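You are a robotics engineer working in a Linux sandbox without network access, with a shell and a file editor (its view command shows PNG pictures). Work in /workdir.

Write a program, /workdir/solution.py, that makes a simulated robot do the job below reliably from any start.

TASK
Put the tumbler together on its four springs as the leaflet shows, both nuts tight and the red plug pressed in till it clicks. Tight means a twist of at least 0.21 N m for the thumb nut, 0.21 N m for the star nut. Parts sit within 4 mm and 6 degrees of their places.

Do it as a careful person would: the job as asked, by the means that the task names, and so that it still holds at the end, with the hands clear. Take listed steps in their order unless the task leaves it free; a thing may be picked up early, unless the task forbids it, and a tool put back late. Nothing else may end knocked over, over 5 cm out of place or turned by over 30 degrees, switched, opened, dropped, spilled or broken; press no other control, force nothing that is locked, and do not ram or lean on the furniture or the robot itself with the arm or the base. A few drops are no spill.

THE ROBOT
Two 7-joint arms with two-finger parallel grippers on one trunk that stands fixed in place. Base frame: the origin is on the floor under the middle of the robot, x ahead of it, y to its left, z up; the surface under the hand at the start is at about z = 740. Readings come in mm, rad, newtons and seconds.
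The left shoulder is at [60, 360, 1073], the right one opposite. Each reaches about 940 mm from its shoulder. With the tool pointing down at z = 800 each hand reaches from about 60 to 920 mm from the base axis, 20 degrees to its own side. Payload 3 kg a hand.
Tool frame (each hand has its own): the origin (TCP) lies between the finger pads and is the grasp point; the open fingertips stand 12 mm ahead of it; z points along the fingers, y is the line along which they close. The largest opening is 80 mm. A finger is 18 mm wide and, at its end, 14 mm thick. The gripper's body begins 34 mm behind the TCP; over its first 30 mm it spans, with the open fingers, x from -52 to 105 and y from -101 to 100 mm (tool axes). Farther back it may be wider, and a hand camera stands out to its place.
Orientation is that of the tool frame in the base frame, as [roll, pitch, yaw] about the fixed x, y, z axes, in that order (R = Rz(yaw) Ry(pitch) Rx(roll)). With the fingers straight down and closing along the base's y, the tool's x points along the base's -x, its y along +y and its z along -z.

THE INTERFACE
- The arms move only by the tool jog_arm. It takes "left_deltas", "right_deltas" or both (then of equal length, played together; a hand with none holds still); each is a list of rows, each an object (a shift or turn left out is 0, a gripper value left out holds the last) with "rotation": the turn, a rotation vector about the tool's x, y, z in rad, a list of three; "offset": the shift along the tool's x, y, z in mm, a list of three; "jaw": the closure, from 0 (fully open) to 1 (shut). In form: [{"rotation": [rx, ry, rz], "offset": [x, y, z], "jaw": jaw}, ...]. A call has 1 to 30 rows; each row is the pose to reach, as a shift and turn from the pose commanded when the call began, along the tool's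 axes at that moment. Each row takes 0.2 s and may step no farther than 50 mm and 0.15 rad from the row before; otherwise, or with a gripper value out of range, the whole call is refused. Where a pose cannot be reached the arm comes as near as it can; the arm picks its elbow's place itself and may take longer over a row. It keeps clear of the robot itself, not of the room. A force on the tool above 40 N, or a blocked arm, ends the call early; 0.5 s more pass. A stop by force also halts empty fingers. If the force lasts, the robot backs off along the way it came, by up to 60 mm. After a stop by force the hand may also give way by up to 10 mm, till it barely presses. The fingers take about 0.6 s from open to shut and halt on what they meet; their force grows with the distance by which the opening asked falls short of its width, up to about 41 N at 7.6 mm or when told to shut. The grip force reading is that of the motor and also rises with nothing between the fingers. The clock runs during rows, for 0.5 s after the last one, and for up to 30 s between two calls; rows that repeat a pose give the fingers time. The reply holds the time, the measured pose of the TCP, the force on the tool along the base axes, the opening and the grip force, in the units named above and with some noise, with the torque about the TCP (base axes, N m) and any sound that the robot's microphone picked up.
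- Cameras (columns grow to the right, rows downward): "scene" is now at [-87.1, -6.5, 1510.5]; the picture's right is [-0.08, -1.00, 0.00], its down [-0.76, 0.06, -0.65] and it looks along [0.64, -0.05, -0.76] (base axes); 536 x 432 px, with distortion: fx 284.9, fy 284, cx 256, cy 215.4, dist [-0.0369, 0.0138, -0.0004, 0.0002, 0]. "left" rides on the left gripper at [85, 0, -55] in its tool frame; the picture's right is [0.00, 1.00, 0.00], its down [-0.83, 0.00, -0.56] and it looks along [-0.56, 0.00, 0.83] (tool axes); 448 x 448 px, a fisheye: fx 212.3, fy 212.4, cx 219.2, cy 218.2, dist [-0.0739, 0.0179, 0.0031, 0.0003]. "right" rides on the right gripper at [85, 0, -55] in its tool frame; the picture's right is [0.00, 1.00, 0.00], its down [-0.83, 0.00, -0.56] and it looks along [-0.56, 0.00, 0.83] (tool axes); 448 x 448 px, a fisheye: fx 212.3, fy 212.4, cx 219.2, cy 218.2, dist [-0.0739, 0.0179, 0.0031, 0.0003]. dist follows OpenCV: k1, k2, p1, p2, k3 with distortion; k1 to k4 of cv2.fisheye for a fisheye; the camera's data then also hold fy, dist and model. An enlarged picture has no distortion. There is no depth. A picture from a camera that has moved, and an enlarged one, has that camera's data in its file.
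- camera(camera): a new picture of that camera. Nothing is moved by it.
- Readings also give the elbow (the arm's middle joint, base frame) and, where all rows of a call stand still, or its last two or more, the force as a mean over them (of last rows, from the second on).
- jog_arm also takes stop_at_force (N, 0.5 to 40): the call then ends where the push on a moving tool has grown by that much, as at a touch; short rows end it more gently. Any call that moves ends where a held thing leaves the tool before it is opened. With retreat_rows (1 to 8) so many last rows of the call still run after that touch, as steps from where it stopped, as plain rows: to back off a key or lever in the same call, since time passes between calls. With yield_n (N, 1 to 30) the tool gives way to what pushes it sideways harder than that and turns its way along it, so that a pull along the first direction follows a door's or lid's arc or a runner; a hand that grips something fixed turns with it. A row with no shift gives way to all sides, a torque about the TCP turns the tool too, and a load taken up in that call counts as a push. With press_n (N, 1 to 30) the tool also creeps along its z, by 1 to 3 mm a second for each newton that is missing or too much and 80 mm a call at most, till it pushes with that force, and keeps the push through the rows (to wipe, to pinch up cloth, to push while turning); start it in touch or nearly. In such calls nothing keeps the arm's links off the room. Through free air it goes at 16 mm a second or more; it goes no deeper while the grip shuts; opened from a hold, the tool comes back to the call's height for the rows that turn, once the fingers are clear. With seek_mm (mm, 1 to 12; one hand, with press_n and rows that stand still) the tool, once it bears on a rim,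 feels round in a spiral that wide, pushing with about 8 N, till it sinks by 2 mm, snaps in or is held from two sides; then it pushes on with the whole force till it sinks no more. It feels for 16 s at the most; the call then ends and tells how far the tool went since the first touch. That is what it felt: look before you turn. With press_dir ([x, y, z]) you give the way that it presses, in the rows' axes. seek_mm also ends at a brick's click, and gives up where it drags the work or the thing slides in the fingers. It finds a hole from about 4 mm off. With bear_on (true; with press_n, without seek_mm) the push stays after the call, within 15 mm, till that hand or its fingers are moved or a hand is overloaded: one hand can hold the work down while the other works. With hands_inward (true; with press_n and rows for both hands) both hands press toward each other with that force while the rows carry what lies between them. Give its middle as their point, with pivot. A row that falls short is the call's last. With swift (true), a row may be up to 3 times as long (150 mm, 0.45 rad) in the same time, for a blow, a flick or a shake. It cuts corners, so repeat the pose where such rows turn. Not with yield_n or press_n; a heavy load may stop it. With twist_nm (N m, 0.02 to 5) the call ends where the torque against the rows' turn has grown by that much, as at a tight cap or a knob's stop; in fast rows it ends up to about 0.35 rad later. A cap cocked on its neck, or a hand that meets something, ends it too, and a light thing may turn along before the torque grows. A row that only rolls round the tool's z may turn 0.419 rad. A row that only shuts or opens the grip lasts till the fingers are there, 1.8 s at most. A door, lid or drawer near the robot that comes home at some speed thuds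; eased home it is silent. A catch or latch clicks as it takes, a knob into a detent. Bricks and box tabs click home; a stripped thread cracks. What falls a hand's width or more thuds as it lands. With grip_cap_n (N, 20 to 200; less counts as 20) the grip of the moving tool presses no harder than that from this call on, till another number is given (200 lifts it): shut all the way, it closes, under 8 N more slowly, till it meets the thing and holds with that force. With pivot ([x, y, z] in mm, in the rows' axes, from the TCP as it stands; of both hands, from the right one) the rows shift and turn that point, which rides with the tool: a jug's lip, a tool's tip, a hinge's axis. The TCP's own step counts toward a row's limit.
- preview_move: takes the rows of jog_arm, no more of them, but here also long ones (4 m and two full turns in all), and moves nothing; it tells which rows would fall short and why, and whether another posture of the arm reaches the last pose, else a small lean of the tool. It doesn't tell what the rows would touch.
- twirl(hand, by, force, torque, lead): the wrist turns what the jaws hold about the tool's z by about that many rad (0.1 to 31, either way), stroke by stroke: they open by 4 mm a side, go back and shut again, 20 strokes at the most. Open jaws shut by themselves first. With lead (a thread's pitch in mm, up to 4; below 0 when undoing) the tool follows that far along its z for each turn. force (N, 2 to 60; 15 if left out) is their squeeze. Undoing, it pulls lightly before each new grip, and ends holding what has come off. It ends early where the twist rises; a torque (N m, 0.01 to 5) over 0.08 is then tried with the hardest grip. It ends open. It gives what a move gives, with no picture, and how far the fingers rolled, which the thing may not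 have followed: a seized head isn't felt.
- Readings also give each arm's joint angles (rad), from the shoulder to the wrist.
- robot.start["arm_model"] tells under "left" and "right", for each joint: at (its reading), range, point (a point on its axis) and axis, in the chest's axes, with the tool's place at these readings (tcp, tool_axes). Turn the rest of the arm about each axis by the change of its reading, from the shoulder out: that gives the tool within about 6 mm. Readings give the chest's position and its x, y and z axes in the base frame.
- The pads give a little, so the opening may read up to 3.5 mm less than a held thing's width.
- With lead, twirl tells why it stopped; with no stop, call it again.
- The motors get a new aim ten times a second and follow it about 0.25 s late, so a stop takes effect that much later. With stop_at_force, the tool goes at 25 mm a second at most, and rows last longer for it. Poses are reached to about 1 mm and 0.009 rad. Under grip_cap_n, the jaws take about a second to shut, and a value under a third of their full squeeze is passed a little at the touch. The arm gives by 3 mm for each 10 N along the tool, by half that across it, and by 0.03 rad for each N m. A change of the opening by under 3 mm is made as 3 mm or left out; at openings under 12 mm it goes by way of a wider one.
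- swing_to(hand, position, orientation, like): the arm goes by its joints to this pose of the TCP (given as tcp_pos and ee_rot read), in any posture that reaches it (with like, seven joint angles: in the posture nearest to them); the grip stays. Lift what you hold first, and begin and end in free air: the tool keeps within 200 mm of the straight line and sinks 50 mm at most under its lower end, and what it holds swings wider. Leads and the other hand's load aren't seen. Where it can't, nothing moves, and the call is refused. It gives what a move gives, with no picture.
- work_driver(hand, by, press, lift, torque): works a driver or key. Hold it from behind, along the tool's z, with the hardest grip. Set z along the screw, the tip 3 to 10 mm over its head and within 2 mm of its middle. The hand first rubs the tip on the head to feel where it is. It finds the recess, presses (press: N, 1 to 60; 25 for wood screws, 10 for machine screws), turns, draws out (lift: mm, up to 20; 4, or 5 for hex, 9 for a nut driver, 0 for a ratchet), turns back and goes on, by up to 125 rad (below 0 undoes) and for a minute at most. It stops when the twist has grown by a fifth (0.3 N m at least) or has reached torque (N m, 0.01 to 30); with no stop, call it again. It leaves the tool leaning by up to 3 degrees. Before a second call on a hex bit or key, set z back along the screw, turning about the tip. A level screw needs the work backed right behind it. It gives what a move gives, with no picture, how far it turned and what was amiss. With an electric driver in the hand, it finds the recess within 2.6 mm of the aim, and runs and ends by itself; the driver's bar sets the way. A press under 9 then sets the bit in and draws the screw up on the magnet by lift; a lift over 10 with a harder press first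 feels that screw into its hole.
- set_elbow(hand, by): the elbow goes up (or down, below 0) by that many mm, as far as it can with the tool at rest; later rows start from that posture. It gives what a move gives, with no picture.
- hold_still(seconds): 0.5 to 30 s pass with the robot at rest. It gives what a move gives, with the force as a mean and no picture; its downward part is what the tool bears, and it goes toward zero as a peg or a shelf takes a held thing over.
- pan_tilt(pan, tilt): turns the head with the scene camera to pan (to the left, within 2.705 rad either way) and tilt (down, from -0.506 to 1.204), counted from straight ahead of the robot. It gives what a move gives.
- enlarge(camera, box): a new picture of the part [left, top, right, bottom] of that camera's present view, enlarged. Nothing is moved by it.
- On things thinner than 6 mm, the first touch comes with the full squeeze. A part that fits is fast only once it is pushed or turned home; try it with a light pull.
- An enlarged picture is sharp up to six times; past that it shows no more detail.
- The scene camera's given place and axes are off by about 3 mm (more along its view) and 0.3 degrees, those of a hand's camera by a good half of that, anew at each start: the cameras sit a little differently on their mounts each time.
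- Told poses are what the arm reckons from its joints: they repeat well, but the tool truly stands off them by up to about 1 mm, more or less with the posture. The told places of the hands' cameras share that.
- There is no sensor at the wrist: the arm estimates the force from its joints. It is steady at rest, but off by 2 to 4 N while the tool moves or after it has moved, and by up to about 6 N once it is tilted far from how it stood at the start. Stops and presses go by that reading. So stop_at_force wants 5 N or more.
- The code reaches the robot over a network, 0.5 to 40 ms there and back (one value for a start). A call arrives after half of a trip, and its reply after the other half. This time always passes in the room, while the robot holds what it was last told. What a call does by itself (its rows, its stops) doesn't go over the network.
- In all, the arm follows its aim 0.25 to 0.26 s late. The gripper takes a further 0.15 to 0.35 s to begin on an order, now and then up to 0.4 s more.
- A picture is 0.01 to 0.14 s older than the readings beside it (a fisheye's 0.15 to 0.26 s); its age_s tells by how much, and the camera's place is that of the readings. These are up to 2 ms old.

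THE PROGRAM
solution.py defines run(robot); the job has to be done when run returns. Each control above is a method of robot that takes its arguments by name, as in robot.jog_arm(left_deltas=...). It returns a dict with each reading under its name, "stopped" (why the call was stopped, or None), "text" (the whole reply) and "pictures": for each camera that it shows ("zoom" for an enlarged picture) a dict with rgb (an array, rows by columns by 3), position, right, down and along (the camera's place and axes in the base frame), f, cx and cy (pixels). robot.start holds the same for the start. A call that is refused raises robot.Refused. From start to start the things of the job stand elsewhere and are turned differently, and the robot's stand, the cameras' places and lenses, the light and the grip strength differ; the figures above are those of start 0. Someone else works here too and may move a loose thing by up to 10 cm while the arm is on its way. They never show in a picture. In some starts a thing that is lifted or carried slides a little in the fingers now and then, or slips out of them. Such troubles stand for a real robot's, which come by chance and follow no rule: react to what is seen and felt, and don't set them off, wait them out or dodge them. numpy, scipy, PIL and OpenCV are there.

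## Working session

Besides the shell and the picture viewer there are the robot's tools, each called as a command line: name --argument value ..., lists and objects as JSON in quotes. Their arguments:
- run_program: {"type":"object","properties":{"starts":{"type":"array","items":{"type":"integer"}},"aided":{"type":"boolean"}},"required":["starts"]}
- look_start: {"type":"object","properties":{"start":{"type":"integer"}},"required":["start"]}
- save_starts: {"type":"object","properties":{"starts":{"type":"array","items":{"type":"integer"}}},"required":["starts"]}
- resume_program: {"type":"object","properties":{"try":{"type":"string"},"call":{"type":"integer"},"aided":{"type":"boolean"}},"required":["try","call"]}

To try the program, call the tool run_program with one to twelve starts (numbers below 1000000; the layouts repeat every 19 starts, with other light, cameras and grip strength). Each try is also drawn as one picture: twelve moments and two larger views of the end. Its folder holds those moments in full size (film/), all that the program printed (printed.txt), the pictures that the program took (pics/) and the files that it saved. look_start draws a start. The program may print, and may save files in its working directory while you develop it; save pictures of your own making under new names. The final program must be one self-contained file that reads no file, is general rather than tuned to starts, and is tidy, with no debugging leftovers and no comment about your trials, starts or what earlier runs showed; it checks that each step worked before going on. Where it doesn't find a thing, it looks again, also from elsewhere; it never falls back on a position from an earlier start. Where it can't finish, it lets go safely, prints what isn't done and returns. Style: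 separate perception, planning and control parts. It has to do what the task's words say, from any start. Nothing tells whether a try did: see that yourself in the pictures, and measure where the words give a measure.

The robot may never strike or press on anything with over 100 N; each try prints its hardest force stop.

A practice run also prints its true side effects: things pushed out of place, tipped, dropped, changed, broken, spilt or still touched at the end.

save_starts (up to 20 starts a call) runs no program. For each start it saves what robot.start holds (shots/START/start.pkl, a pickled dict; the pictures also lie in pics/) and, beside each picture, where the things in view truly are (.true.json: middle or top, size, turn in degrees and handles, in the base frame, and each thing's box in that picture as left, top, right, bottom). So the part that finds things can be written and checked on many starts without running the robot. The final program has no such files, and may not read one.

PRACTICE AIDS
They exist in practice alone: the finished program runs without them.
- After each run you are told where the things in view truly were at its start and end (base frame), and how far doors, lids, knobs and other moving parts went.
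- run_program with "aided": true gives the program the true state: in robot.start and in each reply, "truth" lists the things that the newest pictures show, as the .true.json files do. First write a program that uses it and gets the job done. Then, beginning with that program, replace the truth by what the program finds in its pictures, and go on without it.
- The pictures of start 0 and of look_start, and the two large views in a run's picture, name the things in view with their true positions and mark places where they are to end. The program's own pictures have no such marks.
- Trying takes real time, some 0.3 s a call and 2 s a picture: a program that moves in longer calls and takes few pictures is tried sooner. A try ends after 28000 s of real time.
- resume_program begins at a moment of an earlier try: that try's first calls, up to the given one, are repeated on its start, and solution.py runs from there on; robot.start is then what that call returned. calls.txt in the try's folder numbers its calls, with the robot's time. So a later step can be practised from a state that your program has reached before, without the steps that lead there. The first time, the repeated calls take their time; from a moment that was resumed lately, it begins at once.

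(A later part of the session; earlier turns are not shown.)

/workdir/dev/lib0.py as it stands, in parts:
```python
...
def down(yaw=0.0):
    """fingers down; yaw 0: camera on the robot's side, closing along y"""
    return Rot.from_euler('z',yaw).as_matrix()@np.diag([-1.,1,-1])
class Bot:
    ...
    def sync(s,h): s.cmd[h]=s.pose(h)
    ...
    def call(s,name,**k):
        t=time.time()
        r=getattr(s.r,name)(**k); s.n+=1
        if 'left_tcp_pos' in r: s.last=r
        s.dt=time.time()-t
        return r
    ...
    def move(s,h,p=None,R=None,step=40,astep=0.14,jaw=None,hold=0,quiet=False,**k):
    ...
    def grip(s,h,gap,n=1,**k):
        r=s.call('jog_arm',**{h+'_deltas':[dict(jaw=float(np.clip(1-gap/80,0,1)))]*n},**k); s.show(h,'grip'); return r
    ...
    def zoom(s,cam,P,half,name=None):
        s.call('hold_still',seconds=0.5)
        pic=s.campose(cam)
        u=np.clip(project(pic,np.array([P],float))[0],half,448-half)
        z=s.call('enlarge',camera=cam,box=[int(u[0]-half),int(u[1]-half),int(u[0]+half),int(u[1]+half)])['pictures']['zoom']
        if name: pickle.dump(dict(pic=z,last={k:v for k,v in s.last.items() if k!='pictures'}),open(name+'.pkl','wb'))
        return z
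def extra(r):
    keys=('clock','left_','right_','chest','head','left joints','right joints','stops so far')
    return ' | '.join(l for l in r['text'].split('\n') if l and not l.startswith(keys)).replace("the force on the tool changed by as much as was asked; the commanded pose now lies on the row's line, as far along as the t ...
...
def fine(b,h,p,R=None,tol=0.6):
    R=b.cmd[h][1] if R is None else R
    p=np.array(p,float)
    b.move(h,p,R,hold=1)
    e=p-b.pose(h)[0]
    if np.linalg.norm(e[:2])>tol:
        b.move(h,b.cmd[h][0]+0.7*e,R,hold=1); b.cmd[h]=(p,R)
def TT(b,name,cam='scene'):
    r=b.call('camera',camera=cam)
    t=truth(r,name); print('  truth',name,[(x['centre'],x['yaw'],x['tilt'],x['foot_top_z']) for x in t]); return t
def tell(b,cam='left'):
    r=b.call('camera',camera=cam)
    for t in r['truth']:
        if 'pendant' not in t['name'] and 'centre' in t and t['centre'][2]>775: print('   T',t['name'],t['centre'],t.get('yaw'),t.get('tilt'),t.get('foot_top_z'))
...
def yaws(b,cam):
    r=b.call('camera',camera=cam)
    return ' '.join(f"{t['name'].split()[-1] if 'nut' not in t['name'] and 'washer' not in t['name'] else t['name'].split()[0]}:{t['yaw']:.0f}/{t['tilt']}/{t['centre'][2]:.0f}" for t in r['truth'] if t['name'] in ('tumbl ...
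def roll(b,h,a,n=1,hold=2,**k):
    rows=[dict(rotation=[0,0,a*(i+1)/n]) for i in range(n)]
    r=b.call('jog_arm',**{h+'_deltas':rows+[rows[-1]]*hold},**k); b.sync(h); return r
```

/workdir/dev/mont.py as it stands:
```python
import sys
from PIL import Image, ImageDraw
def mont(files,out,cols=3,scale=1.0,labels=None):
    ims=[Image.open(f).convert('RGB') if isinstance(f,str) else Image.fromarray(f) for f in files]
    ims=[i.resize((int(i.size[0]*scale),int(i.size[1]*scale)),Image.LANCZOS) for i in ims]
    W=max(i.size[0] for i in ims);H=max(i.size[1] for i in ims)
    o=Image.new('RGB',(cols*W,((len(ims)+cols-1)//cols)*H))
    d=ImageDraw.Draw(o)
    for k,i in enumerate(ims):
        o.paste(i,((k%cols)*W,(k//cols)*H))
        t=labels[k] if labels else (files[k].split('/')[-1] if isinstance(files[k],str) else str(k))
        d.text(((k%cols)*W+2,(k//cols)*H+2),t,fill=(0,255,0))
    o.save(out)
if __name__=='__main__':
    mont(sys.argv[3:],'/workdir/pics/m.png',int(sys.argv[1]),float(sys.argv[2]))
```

resume_program --try "009_start0" --call 185 --aided true

```text
start 0: the program ran to its end; ended at 410 s after 59 calls; force stops 0; side effects: tumbler plate is still touched; picture: runs/010_start0/film.png
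truly, at the start (base frame, mm): tumbler base middle [539.0, -16.0, 776.0], turned -107.0 degrees; coil spring middle [377.0, 72.0, 755.0], turned 113.0 degrees; coil spring middle [346.0, -108.0, 755.0], turned 156.0 degrees; coil spring middle [669.0, -228.0, 755.0], turned 125.0 degrees; coil spring middle [641.0, -326.0, 755.0], turned -132.0 degrees; shaker plate middle [708.0, 69.0, 796.0], turned -100.0 degrees; tumbler bowl middle [555.0, 165.0, 770.0], turned -90.0 degrees; clamp washer middle [664.0, -106.0, 744.0], turned -64.0 degrees; tumbler lid middle [559.0, -217.0, 751.0], turned 179.0 degrees; rubber washer middle [730.0, -86.0, 744.0], turned -168.0 degrees; thumb nut middle [671.0, -166.0, 747.0], turned 42.0 degrees; star nut middle [768.0, -335.0, 749.0], turned -111.0 degrees; filler plug middle [405.0, -178.0, 749.0], turned 134.0 degrees; gold fan pendant middle [577.0, 325.0, 770.0], turned -90.0 degrees; black fan pendant middle [541.0, 325.0, 770.0], turned -90.0 degrees; copper fan pendant middle [613.0, 325.0, 770.0], turned -90.0 degrees
truly, at the end (base frame, mm): tumbler base middle [539.0, -16.0, 776.0], turned -107.0 degrees; coil spring middle [578.0, -5.0, 819.0], turned 149.0 degrees; coil spring middle [528.0, 23.0, 819.0], turned 107.0 degrees; coil spring middle [500.0, -27.0, 819.0], turned -140.0 degrees; shaker plate middle [540.0, -15.0, 884.0], turned -143.0 degrees; tumbler bowl middle [540.0, -16.0, 872.0], turned -125.0 degrees; clamp washer middle [541.0, -16.0, 881.0], turned -105.0 degrees; tumbler lid middle [559.0, -217.0, 751.0], turned 179.0 degrees; rubber washer middle [730.0, -86.0, 744.0], turned -168.0 degrees; thumb nut middle [540.0, -15.0, 893.0], turned -23.0 degrees; star nut middle [768.0, -335.0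, 749.0], turned -111.0 degrees; filler plug middle [405.0, -178.0, 749.0], turned 134.0 degrees; black fan pendant middle [541.0, 325.0, 770.0], turned -90.0 degrees; copper fan pendant middle [505.0, 325.0, 770.0], turned -90.0 degrees; gold fan pendant middle [577.0, 325.0, 770.0], turned -90.0 degrees; copper fan pendant middle [613.0, 325.0, 770.0], turned -90.0 degrees
7 clamp:-74/0/876 thumb:12/0/888
turn 391.1 yaw -106.4 Tz 0.56 F [-0.7, -0.4, 3.5] 27.2  base:-107/0/776 plate:-113/0/879 bowl:-95/0/867 clamp:-75/0/877 thumb:10/0/888
turn 392.2 yaw -108.4 Tz 0.34 F [-0.4, -0.7, 5.1] 27.2  base:-107/0/776 plate:-115/0/880 bowl:-97/0/868 clamp:-76/0/877 thumb:8/0/889
turn 393.3 yaw -110.6 Tz 0.36 F [-0.9, -0.8, 7.3] 27.2  base:-107/0/776 plate:-117/0/881 bowl:-99/0/869 clamp:-78/0/878 thumb:6/0/889
turn 394.5 yaw -112.8 Tz 0.26 F [-0.7, -1.7, 7.8] 27.2  base:-107/0/776 plate:-119/0/881 bowl:-101/0/869 clamp:-80/0/879 thumb:4/0/890
turn 395.6 yaw -114.8 Tz 0.37 F [-0.9, -3.2, 8.8] 27.2  base:-107/0/776 plate:-121/0/882 bowl:-102/0/870 clamp:-82/0/879 thumb:1/0/890
turn 397.0 yaw -116.9 Tz 0.36 F [-0.1, -1.9, 10.4] 27.2  base:-107/0/776 plate:-122/0/882 bowl:-104/0/870 clamp:-84/0/879 thumb:-1/0/891
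turn 398.1 yaw -118.8 Tz 0.32 F [-0.8, -2.0, 9.1] 27.2  base:-107/0/776 plate:-124/0/882 bowl:-106/0/870 clamp:-85/0/880 thumb:-2/0/891
turn 399.3 yaw -120.8 Tz 0.38 F [0.3, -1.6, 9.5] 27.2  base:-107/0/776 plate:-126/0/882 bowl:-108/0/870 clamp:-87/0/880 thumb:-4/0/891
turn 400.4 yaw -122.9 Tz 0.25 F [-0.4, -1.5, 9.8] 27.2  base:-107/0/776 plate:-128/0/883 bowl:-110/0/871 clamp:-89/0/880 thumb:-6/0/891
turn 401.6 yaw -124.9 Tz 0.33 F [-1.2, -2.6, 9.9] 27.2  base:-107/0/776 plate:-129/0/883 bowl:-111/0/871 clamp:-91/0/880 thumb:-8/0/892
turn 402.7 yaw -126.6 Tz 0.38 F [-0.3, -0.8, 11.4] 27.2  base:-107/0/776 plate:-131/0/883 bowl:-113/0/871 clamp:-92/0/880 thumb:-10/0/892
turn 403.9 yaw -129.1 Tz 0.16 F [-0.4, -0.8, 12.2] 27.2  base:-107/0/776 plate:-133/0/883 bowl:-115/0/871 clamp:-95/0/880 thumb:-13/0/892
turn 405.0 yaw -131.2 Tz 0.11 F [1.6, 0.7, 11.5] 27.2  base:-107/0/776 plate:-135/0/883 bowl:-117/0/871 clamp:-97/0/881 thumb:-15/0/892
turn 406.2 yaw -133.1 Tz 0.14 F [1.7, -0.7, 10.7] 27.2  base:-107/0/776 plate:-138/0/883 bowl:-119/0/871 clamp:-99/0/881 thumb:-17/0/892
turn 407.3 yaw -135.0 Tz 0.13 F [2.6, -0.4, 10.7] 27.2  base:-107/0/776 plate:-140/0/883 bowl:-122/0/871 clamp:-101/0/881 thumb:-19/0/892
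turn 408.5 yaw -137.4 Tz 0.06 F [0.2, -0.3, 10.5] 27.2  base:-107/0/776 plate:-142/0/883 bowl:-124/0/871 clamp:-104/0/881 thumb:-22/0/892
#58 grip right t=410.0 p=[540.2 -15.3 905.4] err=[ 0.  -0.1  0.2] [0.002 0.001 0.   ] F=[-0.1, -0.7, 0.8] T=[0.13, 0.16, 0.03] gap=40.0 gf=0.0  dt=3.2
open 410.0 yaw -137.4 Tz 0.03 F [-0.1, -0.7, 0.8] 40.0  base:-107/0/776 plate:-143/0/884 bowl:-125/0/872 clamp:-105/0/881 thumb:-23/0/893
```

```bash
cd /workdir; d=$(ls -d runs/* | tail -1); cat $d/printed.txt
```

```text
free 375.6 yaw -96.1 Tz -0.01 F [0.3, -0.4, -0.8] 45.4  base:-107/0/776 plate:-109/0/877 bowl:-91/0/865 clamp:-70/0/874 thumb:23/0/886
free 376.8 yaw -98.8 Tz -0.07 F [0.4, -1.0, -0.2] 45.4  base:-107/0/776 plate:-109/0/877 bowl:-91/0/865 clamp:-70/0/874 thumb:23/0/886
free 377.9 yaw -96.2 Tz -0.09 F [0.4, -0.9, 0.6] 45.4  base:-107/0/776 plate:-109/0/877 bowl:-91/0/865 clamp:-70/0/874 thumb:23/0/886
free 379.1 yaw -93.5 Tz -0.01 F [-0.2, -0.4, 0.9] 45.4  base:-107/0/776 plate:-109/0/877 bowl:-91/0/865 clamp:-70/0/874 thumb:23/0/886
free 380.2 yaw -90.6 Tz 0.1 F [0.2, 0.0, 0.2] 45.4  base:-107/0/776 plate:-109/0/877 bowl:-91/0/865 clamp:-70/0/874 thumb:23/0/886
free 381.4 yaw -93.4 Tz -0.01 F [0.8, -0.1, 0.5] 45.4  base:-107/0/776 plate:-109/0/877 bowl:-91/0/865 clamp:-70/0/874 thumb:23/0/886
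#13 grip right t=383.0 p=[538.7 -15.7 899.2] err=[0.2 0.  0. ] [0.    0.    0.007] F=[1.0, -0.2, 0.5] T=[-0.18, 0.06, 0.11] gap=27.2 gf=41.1  dt=3.1
turn 384.1 yaw -94.6 Tz 0.25 F [1.1, -1.3, 0.6] 27.2  base:-107/0/776 plate:-110/0/877 bowl:-92/0/865 clamp:-71/0/875 thumb:22/0/886
turn 385.3 yaw -96.7 Tz 0.3 F [0.6, -1.0, 1.9] 27.2  base:-107/0/776 plate:-110/0/877 bowl:-92/0/865 clamp:-72/0/875 thumb:20/0/886
turn 386.4 yaw -98.6 Tz 0.39 F [0.5, -1.3, 1.3] 27.2  base:-107/0/776 plate:-111/0/878 bowl:-92/0/866 clamp:-72/0/875 thumb:18/0/887
turn 387.6 yaw -100.6 Tz 0.49 F [-0.1, -1.6, 3.5] 27.2  base:-107/0/776 plate:-111/0/878 bowl:-93/0/866 clamp:-72/0/875 thumb:16/0/887
turn 388.8 yaw -102.4 Tz 0.52 F [0.7, -1.4, 3.3] 27.2  base:-107/0/776 plate:-111/0/878 bowl:-93/0/866 clamp:-73/0/876 thumb:14/0/887
turn 389.9 yaw -104.4 Tz 0.55 F [0.0, 0.1, 3.5] 27.2  base:-107/0/776 plate:-112/0/879 bowl:-94/0/867 clamp:-74/0/876 thumb:12/0/888
turn 391.1 yaw -106.4 Tz 0.56 F [-0.7, -0.4, 3.5] 27.2  base:-107/0/776 plate:-113/0/879 bowl:-95/0/867 clamp:-75/0/877 thumb:10/0/888
turn 392.2 yaw -108.4 Tz 0.34 F [-0.4, -0.7, 5.1] 27.2  base:-107/0/776 plate:-115/0/880 bowl:-97/0/868 clamp:-76/0/877 thumb:8/0/889
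turn 393.3 yaw -110.6 Tz 0.36 F [-0.9, -0.8, 7.3] 27.2  base:-107/0/776 plate:-117/0/881 bowl:-99/0/869 clamp:-78/0/878 thumb:6/0/889
turn 394.5 yaw -112.8 Tz 0.26 F [-0.7, -1.7, 7.8] 27.2  base:-107/0/776 plate:-119/0/881 bowl:-101/0/869 clamp:-80/0/879 thumb:4/0/890
turn 395.6 yaw -114.8 Tz 0.37 F [-0.9, -3.2, 8.8] 27.2  base:-107/0/776 plate:-121/0/882 bowl:-102/0/870 clamp:-82/0/879 thumb:1/0/890
turn 397.0 yaw -116.9 Tz 0.36 F [-0.1, -1.9, 10.4] 27.2  base:-107/0/776 plate:-122/0/882 bowl:-104/0/870 clamp:-84/0/879 thumb:-1/0/891
turn 398.1 yaw -118.8 Tz 0.32 F [-0.8, -2.0, 9.1] 27.2  base:-107/0/776 plate:-124/0/882 bowl:-106/0/870 clamp:-85/0/880 thumb:-2/0/891
turn 399.3 yaw -120.8 Tz 0.38 F [0.3, -1.6, 9.5] 27.2  base:-107/0/776 plate:-126/0/882 bowl:-108/0/870 clamp:-87/0/880 thumb:-4/0/891
turn 400.4 yaw -122.9 Tz 0.25 F [-0.4, -1.5, 9.8] 27.2  base:-107/0/776 plate:-128/0/883 bowl:-110/0/871 clamp:-89/0/880 thumb:-6/0/891
turn 401.6 yaw -124.9 Tz 0.33 F [-1.2, -2.6, 9.9] 27.2  base:-107/0/776 plate:-129/0/883 bowl:-111/0/871 clamp:-91/0/880 thumb:-8/0/892
turn 402.7 yaw -126.6 Tz 0.38 F [-0.3, -0.8, 11.4] 27.2  base:-107/0/776 plate:-131/0/883 bowl:-113/0/871 clamp:-92/0/880 thumb:-10/0/892
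turn 403.9 yaw -129.1 Tz 0.16 F [-0.4, -0.8, 12.2] 27.2  base:-107/0/776 plate:-133/0/883 bowl:-115/0/871 clamp:-95/0/880 thumb:-13/0/892
turn 405.0 yaw -131.2 Tz 0.11 F [1.6, 0.7, 11.5] 27.2  base:-107/0/776 plate:-135/0/883 bowl:-117/0/871 clamp:-97/0/881 thumb:-15/0/892
turn 406.2 yaw -133.1 Tz 0.14 F [1.7, -0.7, 10.7] 27.2  base:-107/0/776 plate:-138/0/883 bowl:-119/0/871 clamp:-99/0/881 thumb:-17/0/892
turn 407.3 yaw -135.0 Tz 0.13 F [2.6, -0.4, 10.7] 27.2  base:-107/0/776 plate:-140/0/883 bowl:-122/0/871 clamp:-101/0/881 thumb:-19/0/892
turn 408.5 yaw -137.4 Tz 0.06 F [0.2, -0.3, 10.5] 27.2  base:-107/0/776 plate:-142/0/883 bowl:-124/0/871 clamp:-104/0/881 thumb:-22/0/892
#58 grip right t=410.0 p=[540.2 -15.3 905.4] err=[ 0.  -0.1  0.2] [0.002 0.001 0.   ] F=[-0.1, -0.7, 0.8] T=[0.13, 0.16, 0.03] gap=40.0 gf=0.0  dt=3.2
open 410.0 yaw -137.4 Tz 0.03 F [-0.1, -0.7, 0.8] 40.0  base:-107/0/776 plate:-143/0/884 bowl:-125/0/872 clamp:-105/0/881 thumb:-23/0/893
```

```bash
cd /workdir; cat > dev/e9.py <<'EOF'
def run(robot):
    b=Bot(robot); h='right'
    C=np.array([539,-16.])
    b.move(h,[*C,980])
    b.move(h,[559,-217,980],down(0.6))
    t=TT(b,'tumbler lid',h)[0]; P=t['centre']
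    b.move(h,[P[0],P[1],800])
    fine(b,h,[P[0],P[1],762.5],down(-0.6))
    b.zoom(h,[P[0]-20,P[1],749],100,'lid')
    b.grip(h,0,grip_cap_n=200)
    b.move(h,[P[0],P[1],965])
    yaw=-0.6+np.radians(74)
    b.move(h,[*C,965],down(yaw))
    fine(b,h,[*C,953])
    b.zoom('left',[*C,920],50)
    b.move(h,[*C,905],step=3,stop_at_force=6)
    b.grip(h,40)
    b.move(h,[*C,970])
    tell(b,h)
    b.move(h,[700,-86,970],down(0))
    P=TT(b,'rubber washer',h)[0]['centre']
    b.move(h,[P[0],P[1],800])
    fine(b,h,[P[0],P[1],753.5])
    b.grip(h,0,grip_cap_n=20)
    b.move(h,[P[0],P[1],960])
    b.move(h,[*C,960])
    fine(b,h,[*C,950])
    b.zoom('left',[*C,920],38)
    b.move(h,[*C,920],step=3,stop_at_force=6)
    b.grip(h,40)
    b.move(h,[*C,980])
    tell(b,h)
    b.move(h,[700,-300,1020],down(0))
    P=TT(b,'star nut',h)[0]['centre']
    b.move(h,[P[0],P[1],1020],down(np.pi/2))
    b.move(h,[P[0],P[1],800],step=25)
    b.zoom(h,P,40)
    fine(b,h,[P[0],P[1],760])
    b.grip(h,0,grip_cap_n=20)
    b.move(h,[P[0],P[1],1020])
    b.move(h,[*C,1000],down(0))
    fine(b,h,[*C,958])
    b.zoom('left',[*C,940],38)
    b.zoom(h,[*C,950],50)
    b.move(h,[*C,935],step=2,stop_at_force=6)
    b.zoom('left',[*C,940],38)
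    tell(b,h)
    print(b.last['text'])
EOF
cat dev/lib0.py dev/e9.py > solution.py
```

```text
(no output)
```

resume_program --try "009_start0" --call 185 --aided true

```text
start 0: the program ran to its end; ended at 438 s after 54 calls; force stops 0; side effects: tumbler knob is still touched; picture: runs/011_start0/film.png
truly, at the start (base frame, mm): tumbler base middle [539.0, -16.0, 776.0], turned -107.0 degrees; coil spring middle [377.0, 72.0, 755.0], turned 113.0 degrees; coil spring middle [346.0, -108.0, 755.0], turned 156.0 degrees; coil spring middle [669.0, -228.0, 755.0], turned 125.0 degrees; coil spring middle [641.0, -326.0, 755.0], turned -132.0 degrees; shaker plate middle [708.0, 69.0, 796.0], turned -100.0 degrees; tumbler bowl middle [555.0, 165.0, 770.0], turned -90.0 degrees; clamp washer middle [664.0, -106.0, 744.0], turned -64.0 degrees; tumbler lid middle [559.0, -217.0, 751.0], turned 179.0 degrees; rubber washer middle [730.0, -86.0, 744.0], turned -168.0 degrees; thumb nut middle [671.0, -166.0, 747.0], turned 42.0 degrees; star nut middle [768.0, -335.0, 749.0], turned -111.0 degrees; filler plug middle [405.0, -178.0, 749.0], turned 134.0 degrees; gold fan pendant middle [577.0, 325.0, 770.0], turned -90.0 degrees; black fan pendant middle [541.0, 325.0, 770.0], turned -90.0 degrees; copper fan pendant middle [613.0, 325.0, 770.0], turned -90.0 degrees
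truly, at the end (base frame, mm): tumbler base middle [539.0, -16.0, 776.0], turned -107.0 degrees; coil spring middle [576.0, 3.0, 815.0], turned 158.0 degrees; coil spring middle [519.0, 21.0, 815.0], turned 124.0 degrees; shaker plate middle [539.0, -17.0, 877.0], turned -108.0 degrees; tumbler bowl middle [539.0, -17.0, 865.0], turned -90.0 degrees; tumbler lid middle [540.0, -16.0, 902.0], turned -106.0 degrees; rubber washer middle [539.0, -17.0, 917.0], turned -156.0 degrees; thumb nut middle [539.0, -17.0, 886.0], turned 24.0 degrees; star nut middle [540.0, -17.0, 937.0], turned 160.0 degrees; filler plug middle [405.0, -178.0, 749.0], turned 134.0 degrees; black fan pendant middle [541.0, 325.0, 770.0], turned -90.0 degrees; copper fan pendant middle [505.0, 325.0, 770.0], turned -90.0 degrees; gold fan pendant middle [577.0, 325.0, 770.0], turned -90.0 degrees; copper fan pendant middle [613.0, 325.0, 770.0], turned -90.0 degrees; black fan pendant middle [649.0, 325.0, 770.0], turned -90.0 degrees; gold fan pendant middle [685.0, 325.0, 770.0], turned -90.0 degrees
19] gap=39.7 gf=0.2  dt=0.9
#41 move right t=424.0 p=[ 767.4 -335.7  760. ] err=[-1.  -1.2  0.1] [-0.004  0.002 -0.003] F=[1.0, -0.3, 1.5] T=[0.09, 0.09, 0.19] gap=39.7 gf=0.2  dt=0.8
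#42 grip right t=425.5 p=[ 767.4 -335.7  760. ] err=[-0.6 -0.7  0. ] [-0.004  0.002 -0.003] F=[1.1, -0.3, 1.4] T=[0.11, 0.09, 0.2] gap=30.4 gf=18.0  dt=1.7
#43 move right t=427.4 p=[ 766.9 -335.4 1019.5] err=[-1.1 -0.4 -0.5] [-0.004  0.004 -0.003] F=[0.9, -0.7, -0.2] T=[0.02, 0.05, 0.05] gap=30.4 gf=18.3  dt=2.3
#44 move right t=430.4 p=[539.7 -16.2 999.2] err=[ 0.7 -0.2 -0.8] [-0.002  0.005  0.002] F=[1.5, -1.7, 0.3] T=[0.11, 0.26, -0.1] gap=30.4 gf=17.9  dt=4.1
#45 move right t=431.6 p=[538.8 -15.4 957.5] err=[-0.2  0.6 -0.5] [-0.002 -0.002 -0.004] F=[0.0, -0.7, -0.1] T=[0.14, 0.08, -0.03] gap=30.4 gf=17.7  dt=1.2
#46 move right t=432.5 p=[539.  -16.6 958.3] err=[-0.1 -0.2 -0.1] [-0.002  0.    -0.004] F=[0.8, -0.4, -0.4] T=[0.03, 0.03, -0.1] gap=30.4 gf=17.1  dt=0.9
#51 move right t=436.7 p=[538.4 -16.4 947.2] err=[0. 0. 0.] [0. 0. 0.] F=[0.7, -0.2, 0.9] T=[-0.02, -0.04, -0.01] gap=30.4 gf=17.9 stopped in row 8 (right hand): TOUCH dt=3.6
   T tumbler base [539.0, -16.0, 776.0] -107.0 0 [740.0, 813.0]
   T coil spring [576.0, 3.0, 815.0] 158.0 0 [800.0, 830.0]
   T coil spring [519.0, 21.0, 815.0] 124.0 0 [800.0, 830.0]
   T shaker plate [539.0, -17.0, 877.0] -108.0 0 [821.0, 933.0]
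   T tumbler bowl [539.0, -17.0, 865.0] -90.0 0 [835.0, 895.0]
   T tumbler lid [540.0, -16.0, 902.0] -106.0 0 [890.0, 913.0]
   T rubber washer [539.0, -17.0, 917.0] -156.0 0 [913.0, 921.0]
   T thumb nut [539.0, -17.0, 886.0] 24.0 0 [879.0, 893.0]
   T star nut [540.0, -17.0, 937.0] 160.0 0 [927.0, 946.0]
clock: 437.7
left_tcp_pos: [538.9, 212.1, 989.3]
left_ee_rot: [3.138, 0.619, 1.569]
left_force: [0.1, 0.7, -0.4]
left_mean force: [0.09, 0.65, -0.44]
left_torque: [0.07, -0.05, -0.14]
left_finger_gap: 79.4
left_grip_force: 0.1
left_joint angles: [0.367, -0.031, -0.222, 2.386, 0.833, 0.878, -2.005]
left_elbow: [132.1, 351.8, 1391.1]
right_tcp_pos: [539.0, -16.5, 947.2]
right_ee_rot: [3.142, -0.002, 3.14]
right_force: [-0.8, -0.6, 1.6]
right_mean force: [-0.67, -0.66, 1.67]
right_torque: [-0.01, 0.08, 0.01]
right_finger_gap: 30.4
right_grip_force: 17.9
right_joint angles: [0.497, 0.274, 0.129, 2.047, -0.045, 0.824, 0.654]
right_elbow: [199.0, -272.0, 1355.1]
chest position: [-0.0, 0.0, 1073.1]
chest axes: [[1.0, 0.0, 0.0001], [0.0, 1.0, 0.0], [-0.0001, 0.0, 1.0]]
head pan, tilt: [-0.084, 0.867]
```

```bash
cd /workdir; d=$(ls -d runs/* | tail -1); sed 's/ T=\[[^]]*\]//' $d/printed.txt | grep -E "grip|stopped|T (star|rubber|tumbler lid)|joint" | cut -c1-220; tail -1 $d/calls.txt; python3 dev/mont.py 4 1 $d/pics/*zoom.png
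```

```text
#8 grip right t=384.3 p=[ 559.1 -216.7  762.2] err=[ 0.1  0.3 -0.3] [ 0.004  0.002 -0.002] F=[-0.6, -1.4, 0.7] gap=24.6 gf=40.6  dt=1.6
#15 move right t=394.3 p=[539.2 -15.8 912.3] err=[0. 0. 0.] [0. 0. 0.] F=[1.2, -0.9, 0.5] gap=24.6 gf=40.7 stopped in row 16 (right hand): TOUCH dt=6.3
#16 grip right t=395.4 p=[539.1 -15.7 912.3] err=[-0.1  0.1  0. ] [0. 0. 0.] F=[1.2, -1.1, 0.7] gap=39.4 gf=0.0  dt=2.9
   T tumbler lid [539.0, -16.0, 901.0] -107.0 0 [890.0, 913.0]
#24 grip right t=403.3 p=[729.8 -85.8 753.3] err=[-0.2  0.2 -0.2] [-0.001  0.002  0.004] F=[0.2, -1.2, -0.3] gap=20.5 gf=19.8  dt=1.8
#30 move right t=411.4 p=[539.2 -15.7 925.7] err=[0. 0. 0.] [0. 0. 0.] F=[0.7, -0.4, 1.2] gap=21.8 gf=21.7 stopped in row 10 (right hand): TOUCH dt=5.2
#31 grip right t=412.6 p=[539.2 -15.7 925.7] err=[0. 0. 0.] [-0.     0.002  0.   ] F=[0.6, -0.3, 0.8] gap=39.7 gf=0.0  dt=2.1
   T tumbler lid [540.0, -15.0, 901.0] -107.0 0 [890.0, 913.0]
   T rubber washer [538.0, -16.0, 917.0] -157.0 0 [913.0, 921.0]
#42 grip right t=425.5 p=[ 767.4 -335.7  760. ] err=[-0.6 -0.7  0. ] [-0.004  0.002 -0.003] F=[1.1, -0.3, 1.4] gap=30.4 gf=18.0  dt=1.7
#51 move right t=436.7 p=[538.4 -16.4 947.2] err=[0. 0. 0.] [0. 0. 0.] F=[0.7, -0.2, 0.9] gap=30.4 gf=17.9 stopped in row 8 (right hand): TOUCH dt=3.6
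   T tumbler lid [540.0, -16.0, 902.0] -106.0 0 [890.0, 913.0]
   T rubber washer [539.0, -17.0, 917.0] -156.0 0 [913.0, 921.0]
   T star nut [540.0, -17.0, 937.0] 160.0 0 [927.0, 946.0]
left_grip_force: 0.1
left_joint angles: [0.367, -0.031, -0.222, 2.386, 0.833, 0.878, -2.005]
right_grip_force: 17.9
right_joint angles: [0.497, 0.274, 0.129, 2.047, -0.045, 0.824, 0.654]
239 437.7 s camera
```

View /workdir/pics/m.png

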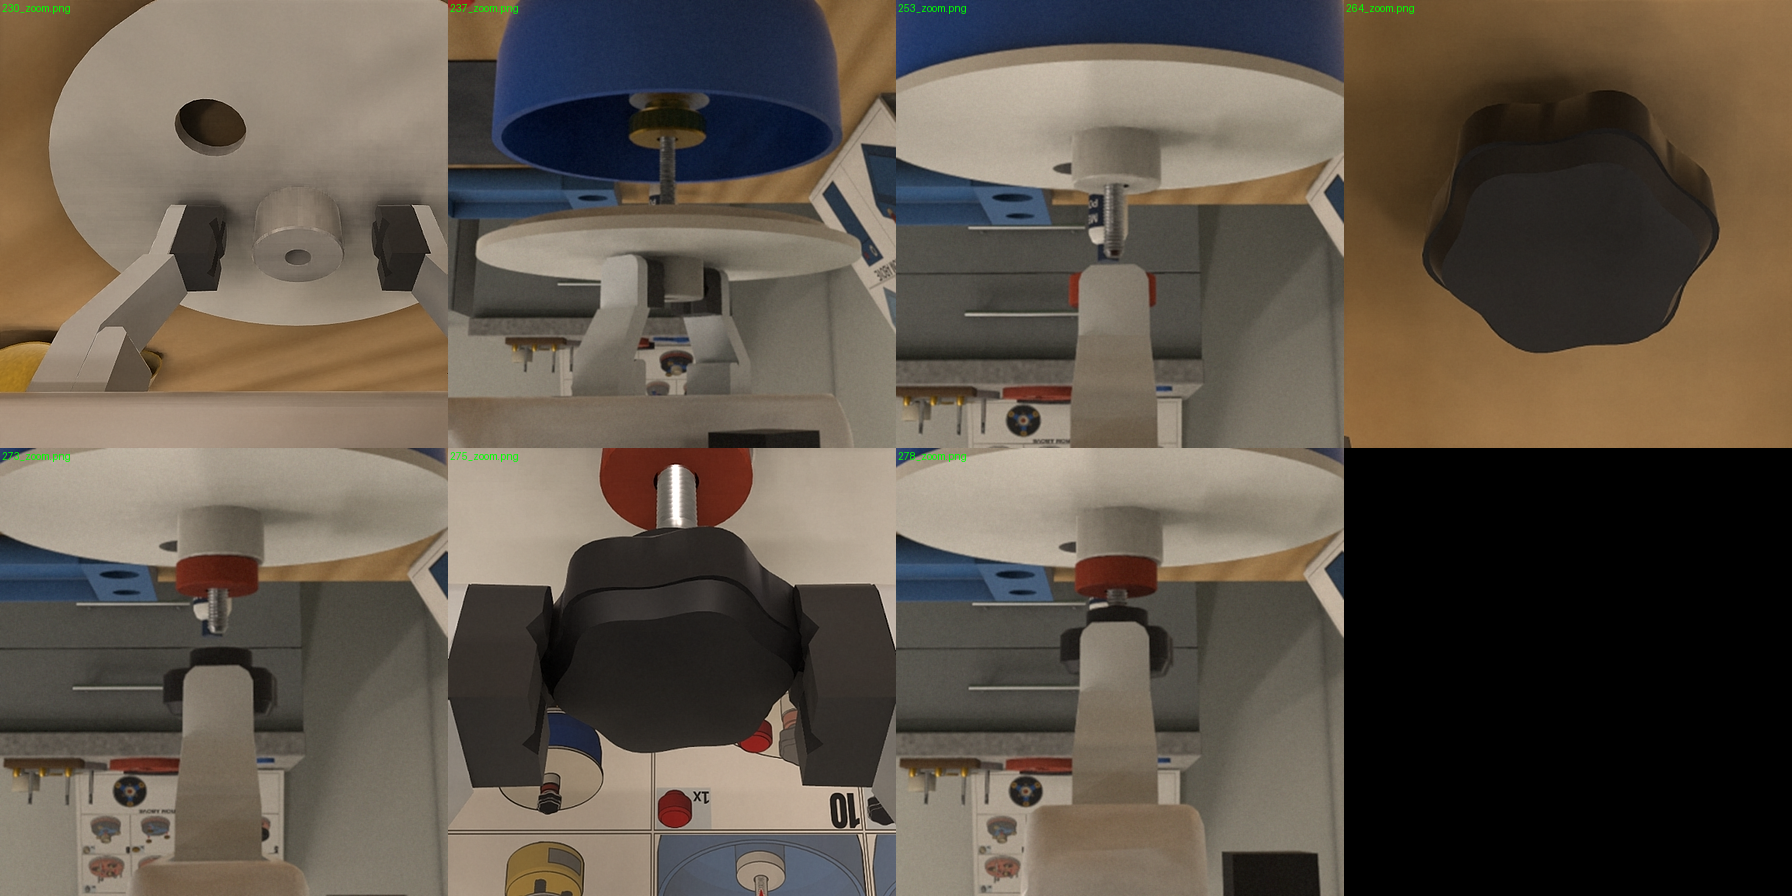

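```bash
cd /workdir; cat > dev/e10.py <<'EOF'
def run(robot):
    b=Bot(robot); h='right'
    C=np.array([539,-16.])
    def log(tag):
        r=b.last; print(tag,r['clock'],r[h+'_tcp_pos'],'q7',r[h+'_joint angles'][6],'Tz',r[h+'_torque'][2],'F',r[h+'_force'],r[h+'_finger_gap'],extra(r),'dt %.1f'%b.dt,yaws(b,h))
    roll(b,h,1.1,n=4,hold=0,twist_nm=0.2); log('first')
    for i in range(5):
        b.grip(h,41)
        roll(b,h,-5.236,n=13,hold=0); log('back')
        b.grip(h,0,grip_cap_n=20)
        roll(b,h,5.236,n=13,hold=0,twist_nm=0.2); log('stroke')
        if b.last['stopped']: break
    b.zoom('left',[*C,930],38)
    b.grip(h,41)
    roll(b,h,-4,n=10,hold=0); log('back')
    for i in range(3):
        r=b.call('twirl',hand=h,by=16,force=15,torque=0.3); b.sync(h); log('twirl')
        if r['stopped']: break
    b.zoom('left',[*C,930],38)
    b.move(h,[*C,1000])
    b.move(h,[405,-178,1000],down(0),jaw=0.5)
    P=TT(b,'filler plug',h)[0]['centre']
    b.move(h,[P[0],P[1],800])
    fine(b,h,[P[0],P[1],760])
    b.grip(h,0,grip_cap_n=200)
    b.move(h,[P[0],P[1],970])
    t=TT(b,'tumbler lid','left')[0]; a=np.radians(t['yaw'])
    H=np.array(t['centre'][:2])+40*np.array([np.cos(a),np.sin(a)])
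    b.move(h,[*H,970],down(a+np.pi))
    b.zoom(h,[*H,899],60,'hole')
    fine(b,h,[*H,923])
    b.zoom(h,[*H,905],50)
    b.move(h,[*H,905],step=2,stop_at_force=6)
    b.zoom('left',[*C,900],60)
EOF
cat dev/lib0.py dev/e10.py > solution.py
```

```text
(no output)
```

resume_program --try "011_start0" --call 239 --aided true

```text
start 0: the program ran to its end; ended at 584 s after 61 calls; force stops 0; side effects: tumbler plug is still touched; picture: runs/012_start0/film.png
truly, at the start (base frame, mm): tumbler base middle [539.0, -16.0, 776.0], turned -107.0 degrees; coil spring middle [377.0, 72.0, 755.0], turned 113.0 degrees; coil spring middle [346.0, -108.0, 755.0], turned 156.0 degrees; coil spring middle [669.0, -228.0, 755.0], turned 125.0 degrees; coil spring middle [641.0, -326.0, 755.0], turned -132.0 degrees; shaker plate middle [708.0, 69.0, 796.0], turned -100.0 degrees; tumbler bowl middle [555.0, 165.0, 770.0], turned -90.0 degrees; clamp washer middle [664.0, -106.0, 744.0], turned -64.0 degrees; tumbler lid middle [559.0, -217.0, 751.0], turned 179.0 degrees; rubber washer middle [730.0, -86.0, 744.0], turned -168.0 degrees; thumb nut middle [671.0, -166.0, 747.0], turned 42.0 degrees; star nut middle [768.0, -335.0, 749.0], turned -111.0 degrees; filler plug middle [405.0, -178.0, 749.0], turned 134.0 degrees; gold fan pendant middle [577.0, 325.0, 770.0], turned -90.0 degrees; black fan pendant middle [541.0, 325.0, 770.0], turned -90.0 degrees; copper fan pendant middle [613.0, 325.0, 770.0], turned -90.0 degrees
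truly, at the end (base frame, mm): tumbler base middle [539.0, -16.0, 776.0], turned -107.0 degrees; coil spring middle [576.0, 4.0, 815.0], turned 160.0 degrees; coil spring middle [519.0, 21.0, 815.0], turned 124.0 degrees; shaker plate middle [539.0, -16.0, 877.0], turned -107.0 degrees; tumbler bowl middle [539.0, -16.0, 865.0], turned -89.0 degrees; tumbler lid middle [539.0, -15.0, 901.0], turned -105.0 degrees; rubber washer middle [538.0, -16.0, 917.0], turned -155.0 degrees; star nut middle [539.0, -16.0, 930.0], turned 133.0 degrees; filler plug middle [529.0, -55.0, 903.0], turned -149.0 degrees; black fan pendant middle [541.0, 325.0, 770.0], turned -90.0 degrees; copper fan pendant middle [505.0, 325.0, 770.0], turned -90.0 degrees; gold fan pendant middle [577.0, 325.0, 770.0], turned -90.0 degrees; copper fan pendant middle [613.0, 325.0, 770.0], turned -90.0 degrees; black fan pendant middle [649.0, 325.0, 770.0], turned -90.0 degrees; gold fan pendant middle [685.0, 325.0, 770.0], turned -90.0 degrees; eye nut middle [750.0, 295.0, 764.0], turned -90.0 degrees
539.  -16.3 947. ] err=[0. 0. 0.] [-0.     0.    -0.002] F=[0.7, -0.4, 0.7] T=[-0.07, 0.05, 0.21] gap=40.6 gf=0.1  dt=3.7
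back 491.9 [539.5, -16.8, 947.5] q7 -3.646 Tz -0.07 F [1.2, -0.4, 0.8] 40.6 right hand out of reach, approached as far as the arm can: row 5 (row 5: joint 7 at its end (1 is at the shoulder); short by 0.0 mm and 0.105 rad) dt 4.9 base:-107/0/776 plate:-108/0/877 bowl:-90/0/865 lid:-106/0/901 rubber:-156/0/917 star:-80/0/933
twirl 548.0 [539.1, -15.9, 945.3] q7 -0.717 Tz -0.07 F [0.6, -0.3, 0.0] 48.0 fingers rolled: 16.005 | strokes: 6 dt 212.0 base:-107/0/776 plate:-109/0/877 bowl:-91/0/865 lid:-107/0/901 rubber:-157/0/917 star:133/0/930
twirl 563.9 [538.7, -15.5, 944.6] q7 -1.025 Tz -0.17 F [0.8, 0.5, -0.6] 47.7 fingers rolled: 0.559 | strokes: 2 | stopped: the twist at the wrist rose to the torque asked for dt 51.2 base:-107/0/776 plate:-107/0/877 bowl:-88/0/865 lid:-104/0/901 rubber:-155/0/917 star:133/0/930
#45 move right t=565.9 p=[ 539.2  -16.  1000.8] err=[0.2 0.  0.8] [0. 0. 0.] F=[0.0, -1.4, -0.4] T=[-0.01, -0.15, 0.05] gap=47.7 gf=0.1  dt=1.6
#46 move right t=569.3 p=[ 404.7 -177.7 1000.1] err=[-0.3  0.3  0.1] [ 0.004 -0.005  0.002] F=[1.4, 0.3, 1.3] T=[-0.09, 0.21, -0.08] gap=39.7 gf=0.0  dt=5.5
  truth filler plug [([405.0, -178.0, 749.0], 134.0, 0, [740.0, 758.0])]
#48 move right t=571.1 p=[ 404.5 -177.8  800.8] err=[-0.5  0.2  0.8] [ 0.002 -0.002 -0.004] F=[1.5, -0.3, -0.2] T=[-0.01, 0.13, -0.01] gap=39.7 gf=0.1  dt=3.1
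#49 move right t=572.2 p=[ 405.3 -177.8  760.1] err=[0.3 0.2 0.1] [ 0.004 -0.002 -0.005] F=[2.1, -1.0, 1.1] T=[0.01, 0.04, -0.16] gap=39.7 gf=0.1  dt=1.8
#50 grip right t=573.4 p=[ 405.3 -177.8  760.1] err=[0.3 0.2 0.1] [ 0.002 -0.002 -0.005] F=[2.0, -1.0, 1.1] T=[0.02, 0.04, -0.15] gap=23.0 gf=41.4  dt=1.9
#51 move right t=575.3 p=[ 404.4 -177.6  970. ] err=[-0.6  0.4  0. ] [-0.002  0.004 -0.002] F=[0.3, -1.2, -0.3] T=[0.09, 0.01, 0.07] gap=23.0 gf=40.7  dt=4.5
  truth tumbler lid [([539.0, -15.0, 901.0], -104.0, 0, [890.0, 913.0])]
#53 move right t=577.8 p=[529.9 -53.6 970.3] err=[0.6 0.2 0.3] [-0.003 -0.001  0.003] F=[-0.8, -1.5, 0.0] T=[0.08, -0.21, -0.19] gap=23.0 gf=41.0  dt=5.9
#56 move right t=580.0 p=[529.1 -54.1 923.6] err=[-0.2 -0.3  0.6] [-0.003 -0.001  0.   ] F=[0.2, -0.8, 0.5] T=[0.03, 0.07, 0.01] gap=23.0 gf=40.8  dt=2.6
#59 move right t=582.9 p=[529.3 -54.1 914.3] err=[0. 0. 0.] [0. 0. 0.] F=[0.8, -1.1, 1.1] T=[0.06, -0.06, -0.05] gap=23.0 gf=41.7 stopped in row 7 (right hand): TOUCH dt=3.2
```

```bash
cd /workdir; d=$(ls -d runs/* | tail -1); sed 's/ T=\[[^]]*\]//' $d/printed.txt | cut -c1-320; tail -1 $d/calls.txt; python3 dev/mont.py 5 0.8 $d/pics/*zoom.png
```

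```text
first 439.1 [538.8, -16.4, 946.9] q7 1.721 Tz 0.13 F [0.6, -0.4, -0.7] 30.4  dt 6.5 base:-107/0/776 plate:-108/0/877 bowl:-90/0/865 lid:-106/0/902 rubber:-156/0/917 thumb:24/0/886 star:97/0/936
#3 grip right t=440.2 p=[539.2 -16.3 946.9] err=[0.4 0.1 0. ] [-0.002 -0.     0.   ] F=[0.9, -0.4, -0.2] gap=41.3 gf=0.1  dt=3.4
back 443.3 [539.3, -16.6, 947.0] q7 -3.321 Tz 0.11 F [0.2, -0.6, -0.3] 41.3  dt 5.0 base:-107/0/776 plate:-108/0/877 bowl:-90/0/865 lid:-106/0/901 rubber:-156/0/917 thumb:24/0/886 star:97/0/936
#6 grip right t=444.7 p=[539.2 -16.3 946.9] err=[-0.1  0.3 -0.1] [ 0.001  0.001 -0.01 ] F=[0.1, -0.9, -0.6] gap=31.4 gf=18.9  dt=4.3
stroke 448.6 [539.4, -16.5, 946.5] q7 1.728 Tz -0.06 F [1.4, -0.6, -1.1] 31.4  dt 23.8 base:-107/0/776 plate:-109/0/877 bowl:-90/0/865 lid:-106/0/902 rubber:-157/0/917 thumb:24/0/886 star:157/0/936
#9 grip right t=450.2 p=[539.4 -16.4 947. ] err=[0.  0.1 0.5] [ 0.    -0.001 -0.   ] F=[1.4, -0.5, 0.3] gap=41.3 gf=0.1  dt=3.4
back 453.4 [539.2, -16.1, 947.0] q7 -3.328 Tz -0.09 F [1.0, -0.6, 0.1] 41.3  dt 5.1 base:-107/0/776 plate:-108/0/877 bowl:-90/0/865 lid:-106/0/901 rubber:-156/0/917 thumb:24/0/886 star:157/0/935
#12 grip right t=454.7 p=[538.9 -16.4 946.8] err=[-0.3 -0.3 -0.2] [-0.    -0.    -0.008] F=[1.5, -0.1, 0.0] gap=31.0 gf=17.9  dt=4.3
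stroke 459.0 [539.1, -16.4, 946.2] q7 1.726 Tz 0.06 F [1.4, -0.5, -1.9] 31.0  dt 26.5 base:-107/0/776 plate:-109/0/877 bowl:-91/0/865 lid:-107/0/902 rubber:-157/0/917 thumb:24/0/886 star:-142/0/935
#15 grip right t=460.9 p=[539.3 -16.4 947. ] err=[0.2 0.  0.8] [0. 0. 0.] F=[0.8, -0.3, 0.7] gap=41.0 gf=0.1  dt=4.3
back 464.0 [539.1, -16.4, 947.0] q7 -3.334 Tz 0.21 F [0.7, -0.3, 0.6] 41.0  dt 5.5 base:-107/0/776 plate:-109/0/877 bowl:-91/0/865 lid:-107/0/901 rubber:-157/0/917 thumb:24/0/886 star:-142/0/935
#18 grip right t=465.4 p=[538.9 -16.3 947.1] err=[-0.2  0.1  0.1] [ 0.    -0.    -0.012] F=[0.3, -0.3, 0.5] gap=30.4 gf=16.4  dt=4.2
stroke 469.2 [539.2, -16.6, 946.4] q7 1.728 Tz -0.04 F [0.1, -0.8, -1.5] 30.4  dt 23.2 base:-107/0/776 plate:-109/0/877 bowl:-91/0/865 lid:-106/0/902 rubber:-157/0/917 thumb:24/0/886 star:-82/0/934
#21 grip right t=471.1 p=[539.7 -16.7 947.2] err=[ 0.5 -0.1  0.8] [0. 0. 0.] F=[0.0, -1.4, -0.3] gap=41.3 gf=0.0  dt=4.4
back 474.2 [539.6, -17.1, 946.8] q7 -3.332 Tz 0.14 F [0.2, -0.6, -0.2] 41.3  dt 4.9 base:-107/0/776 plate:-109/0/877 bowl:-90/0/865 lid:-106/0/901 rubber:-157/0/917 thumb:24/0/886 star:-82/0/934
#24 grip right t=475.8 p=[539.  -16.3 946.4] err=[-0.6  0.8 -0.4] [-0.008  0.003 -0.002] F=[0.8, -0.1, 0.0] gap=31.0 gf=18.2  dt=4.9
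stroke 479.7 [539.0, -16.8, 946.0] q7 1.728 Tz -0.07 F [0.6, -1.1, -2.0] 31.0  dt 21.4 base:-107/0/776 plate:-108/0/877 bowl:-90/0/865 lid:-106/0/902 rubber:-157/0/917 thumb:24/0/886 star:-22/0/933
#27 grip right t=481.4 p=[539.3 -16.7 947. ] err=[0.3 0.1 1. ] [0. 0. 0.] F=[0.7, -1.5, 0.0] gap=41.0 gf=0.0  dt=4.0
back 484.5 [539.3, -16.6, 947.1] q7 -3.33 Tz 0.02 F [1.1, -1.1, -0.1] 41.0  dt 5.6 base:-107/0/776 plate:-108/0/877 bowl:-90/0/865 lid:-106/0/901 rubber:-157/0/917 thumb:24/0/886 star:-22/0/933
#30 grip right t=485.8 p=[539.1 -16.4 947.2] err=[-0.2  0.2  0.1] [-0.     0.    -0.012] F=[0.7, -0.5, -0.6] gap=30.7 gf=17.2  dt=4.1
stroke 487.1 [539.0, -16.3, 947.0] q7 -2.354 Tz 0.23 F [0.5, -1.0, 0.9] 30.7 stopped in row 4 (right hand): the torque grew by the amount asked; the commanded pose is now the measured one dt 10.0 base:-107/0/776 plate:-108/0/877 bowl:-90/0/865 lid:-106/0/901 rubber:-156/0/917 thumb:24/0/886 star:-80/0/933
#36 grip right t=489.3 p=[539.  -16.3 947. ] err=[0. 0. 0.] [-0.     0.    -0.002] F=[0.7, -0.4, 0.7] gap=40.6 gf=0.1  dt=3.7
back 491.9 [539.5, -16.8, 947.5] q7 -3.646 Tz -0.07 F [1.2, -0.4, 0.8] 40.6 right hand out of reach, approached as far as the arm can: row 5 (row 5: joint 7 at its end (1 is at the shoulder); short by 0.0 mm and 0.105 rad) dt 4.9 base:-107/0/776 plate:-108/0/877 bowl:-90/0/865 lid:-106/0/901 rubber:-156/0/917 star:-80/
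twirl 548.0 [539.1, -15.9, 945.3] q7 -0.717 Tz -0.07 F [0.6, -0.3, 0.0] 48.0 fingers rolled: 16.005 | strokes: 6 dt 212.0 base:-107/0/776 plate:-109/0/877 bowl:-91/0/865 lid:-107/0/901 rubber:-157/0/917 star:133/0/930
twirl 563.9 [538.7, -15.5, 944.6] q7 -1.025 Tz -0.17 F [0.8, 0.5, -0.6] 47.7 fingers rolled: 0.559 | strokes: 2 | stopped: the twist at the wrist rose to the torque asked for dt 51.2 base:-107/0/776 plate:-107/0/877 bowl:-88/0/865 lid:-104/0/901 rubber:-155/0/917 star:133/0/930
#45 move right t=565.9 p=[ 539.2  -16.  1000.8] err=[0.2 0.  0.8] [0. 0. 0.] F=[0.0, -1.4, -0.4] gap=47.7 gf=0.1  dt=1.6
#46 move right t=569.3 p=[ 404.7 -177.7 1000.1] err=[-0.3  0.3  0.1] [ 0.004 -0.005  0.002] F=[1.4, 0.3, 1.3] gap=39.7 gf=0.0  dt=5.5
  truth filler plug [([405.0, -178.0, 749.0], 134.0, 0, [740.0, 758.0])]
#48 move right t=571.1 p=[ 404.5 -177.8  800.8] err=[-0.5  0.2  0.8] [ 0.002 -0.002 -0.004] F=[1.5, -0.3, -0.2] gap=39.7 gf=0.1  dt=3.1
#49 move right t=572.2 p=[ 405.3 -177.8  760.1] err=[0.3 0.2 0.1] [ 0.004 -0.002 -0.005] F=[2.1, -1.0, 1.1] gap=39.7 gf=0.1  dt=1.8
#50 grip right t=573.4 p=[ 405.3 -177.8  760.1] err=[0.3 0.2 0.1] [ 0.002 -0.002 -0.005] F=[2.0, -1.0, 1.1] gap=23.0 gf=41.4  dt=1.9
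#51 move right t=575.3 p=[ 404.4 -177.6  970. ] err=[-0.6  0.4  0. ] [-0.002  0.004 -0.002] F=[0.3, -1.2, -0.3] gap=23.0 gf=40.7  dt=4.5
  truth tumbler lid [([539.0, -15.0, 901.0], -104.0, 0, [890.0, 913.0])]
#53 move right t=577.8 p=[529.9 -53.6 970.3] err=[0.6 0.2 0.3] [-0.003 -0.001  0.003] F=[-0.8, -1.5, 0.0] gap=23.0 gf=41.0  dt=5.9
#56 move right t=580.0 p=[529.1 -54.1 923.6] err=[-0.2 -0.3  0.6] [-0.003 -0.001  0.   ] F=[0.2, -0.8, 0.5] gap=23.0 gf=40.8  dt=2.6
#59 move right t=582.9 p=[529.3 -54.1 914.3] err=[0. 0. 0.] [0. 0. 0.] F=[0.8, -1.1, 1.1] gap=23.0 gf=41.7 stopped in row 7 (right hand): TOUCH dt=3.2
300 583.9 s enlarge
```

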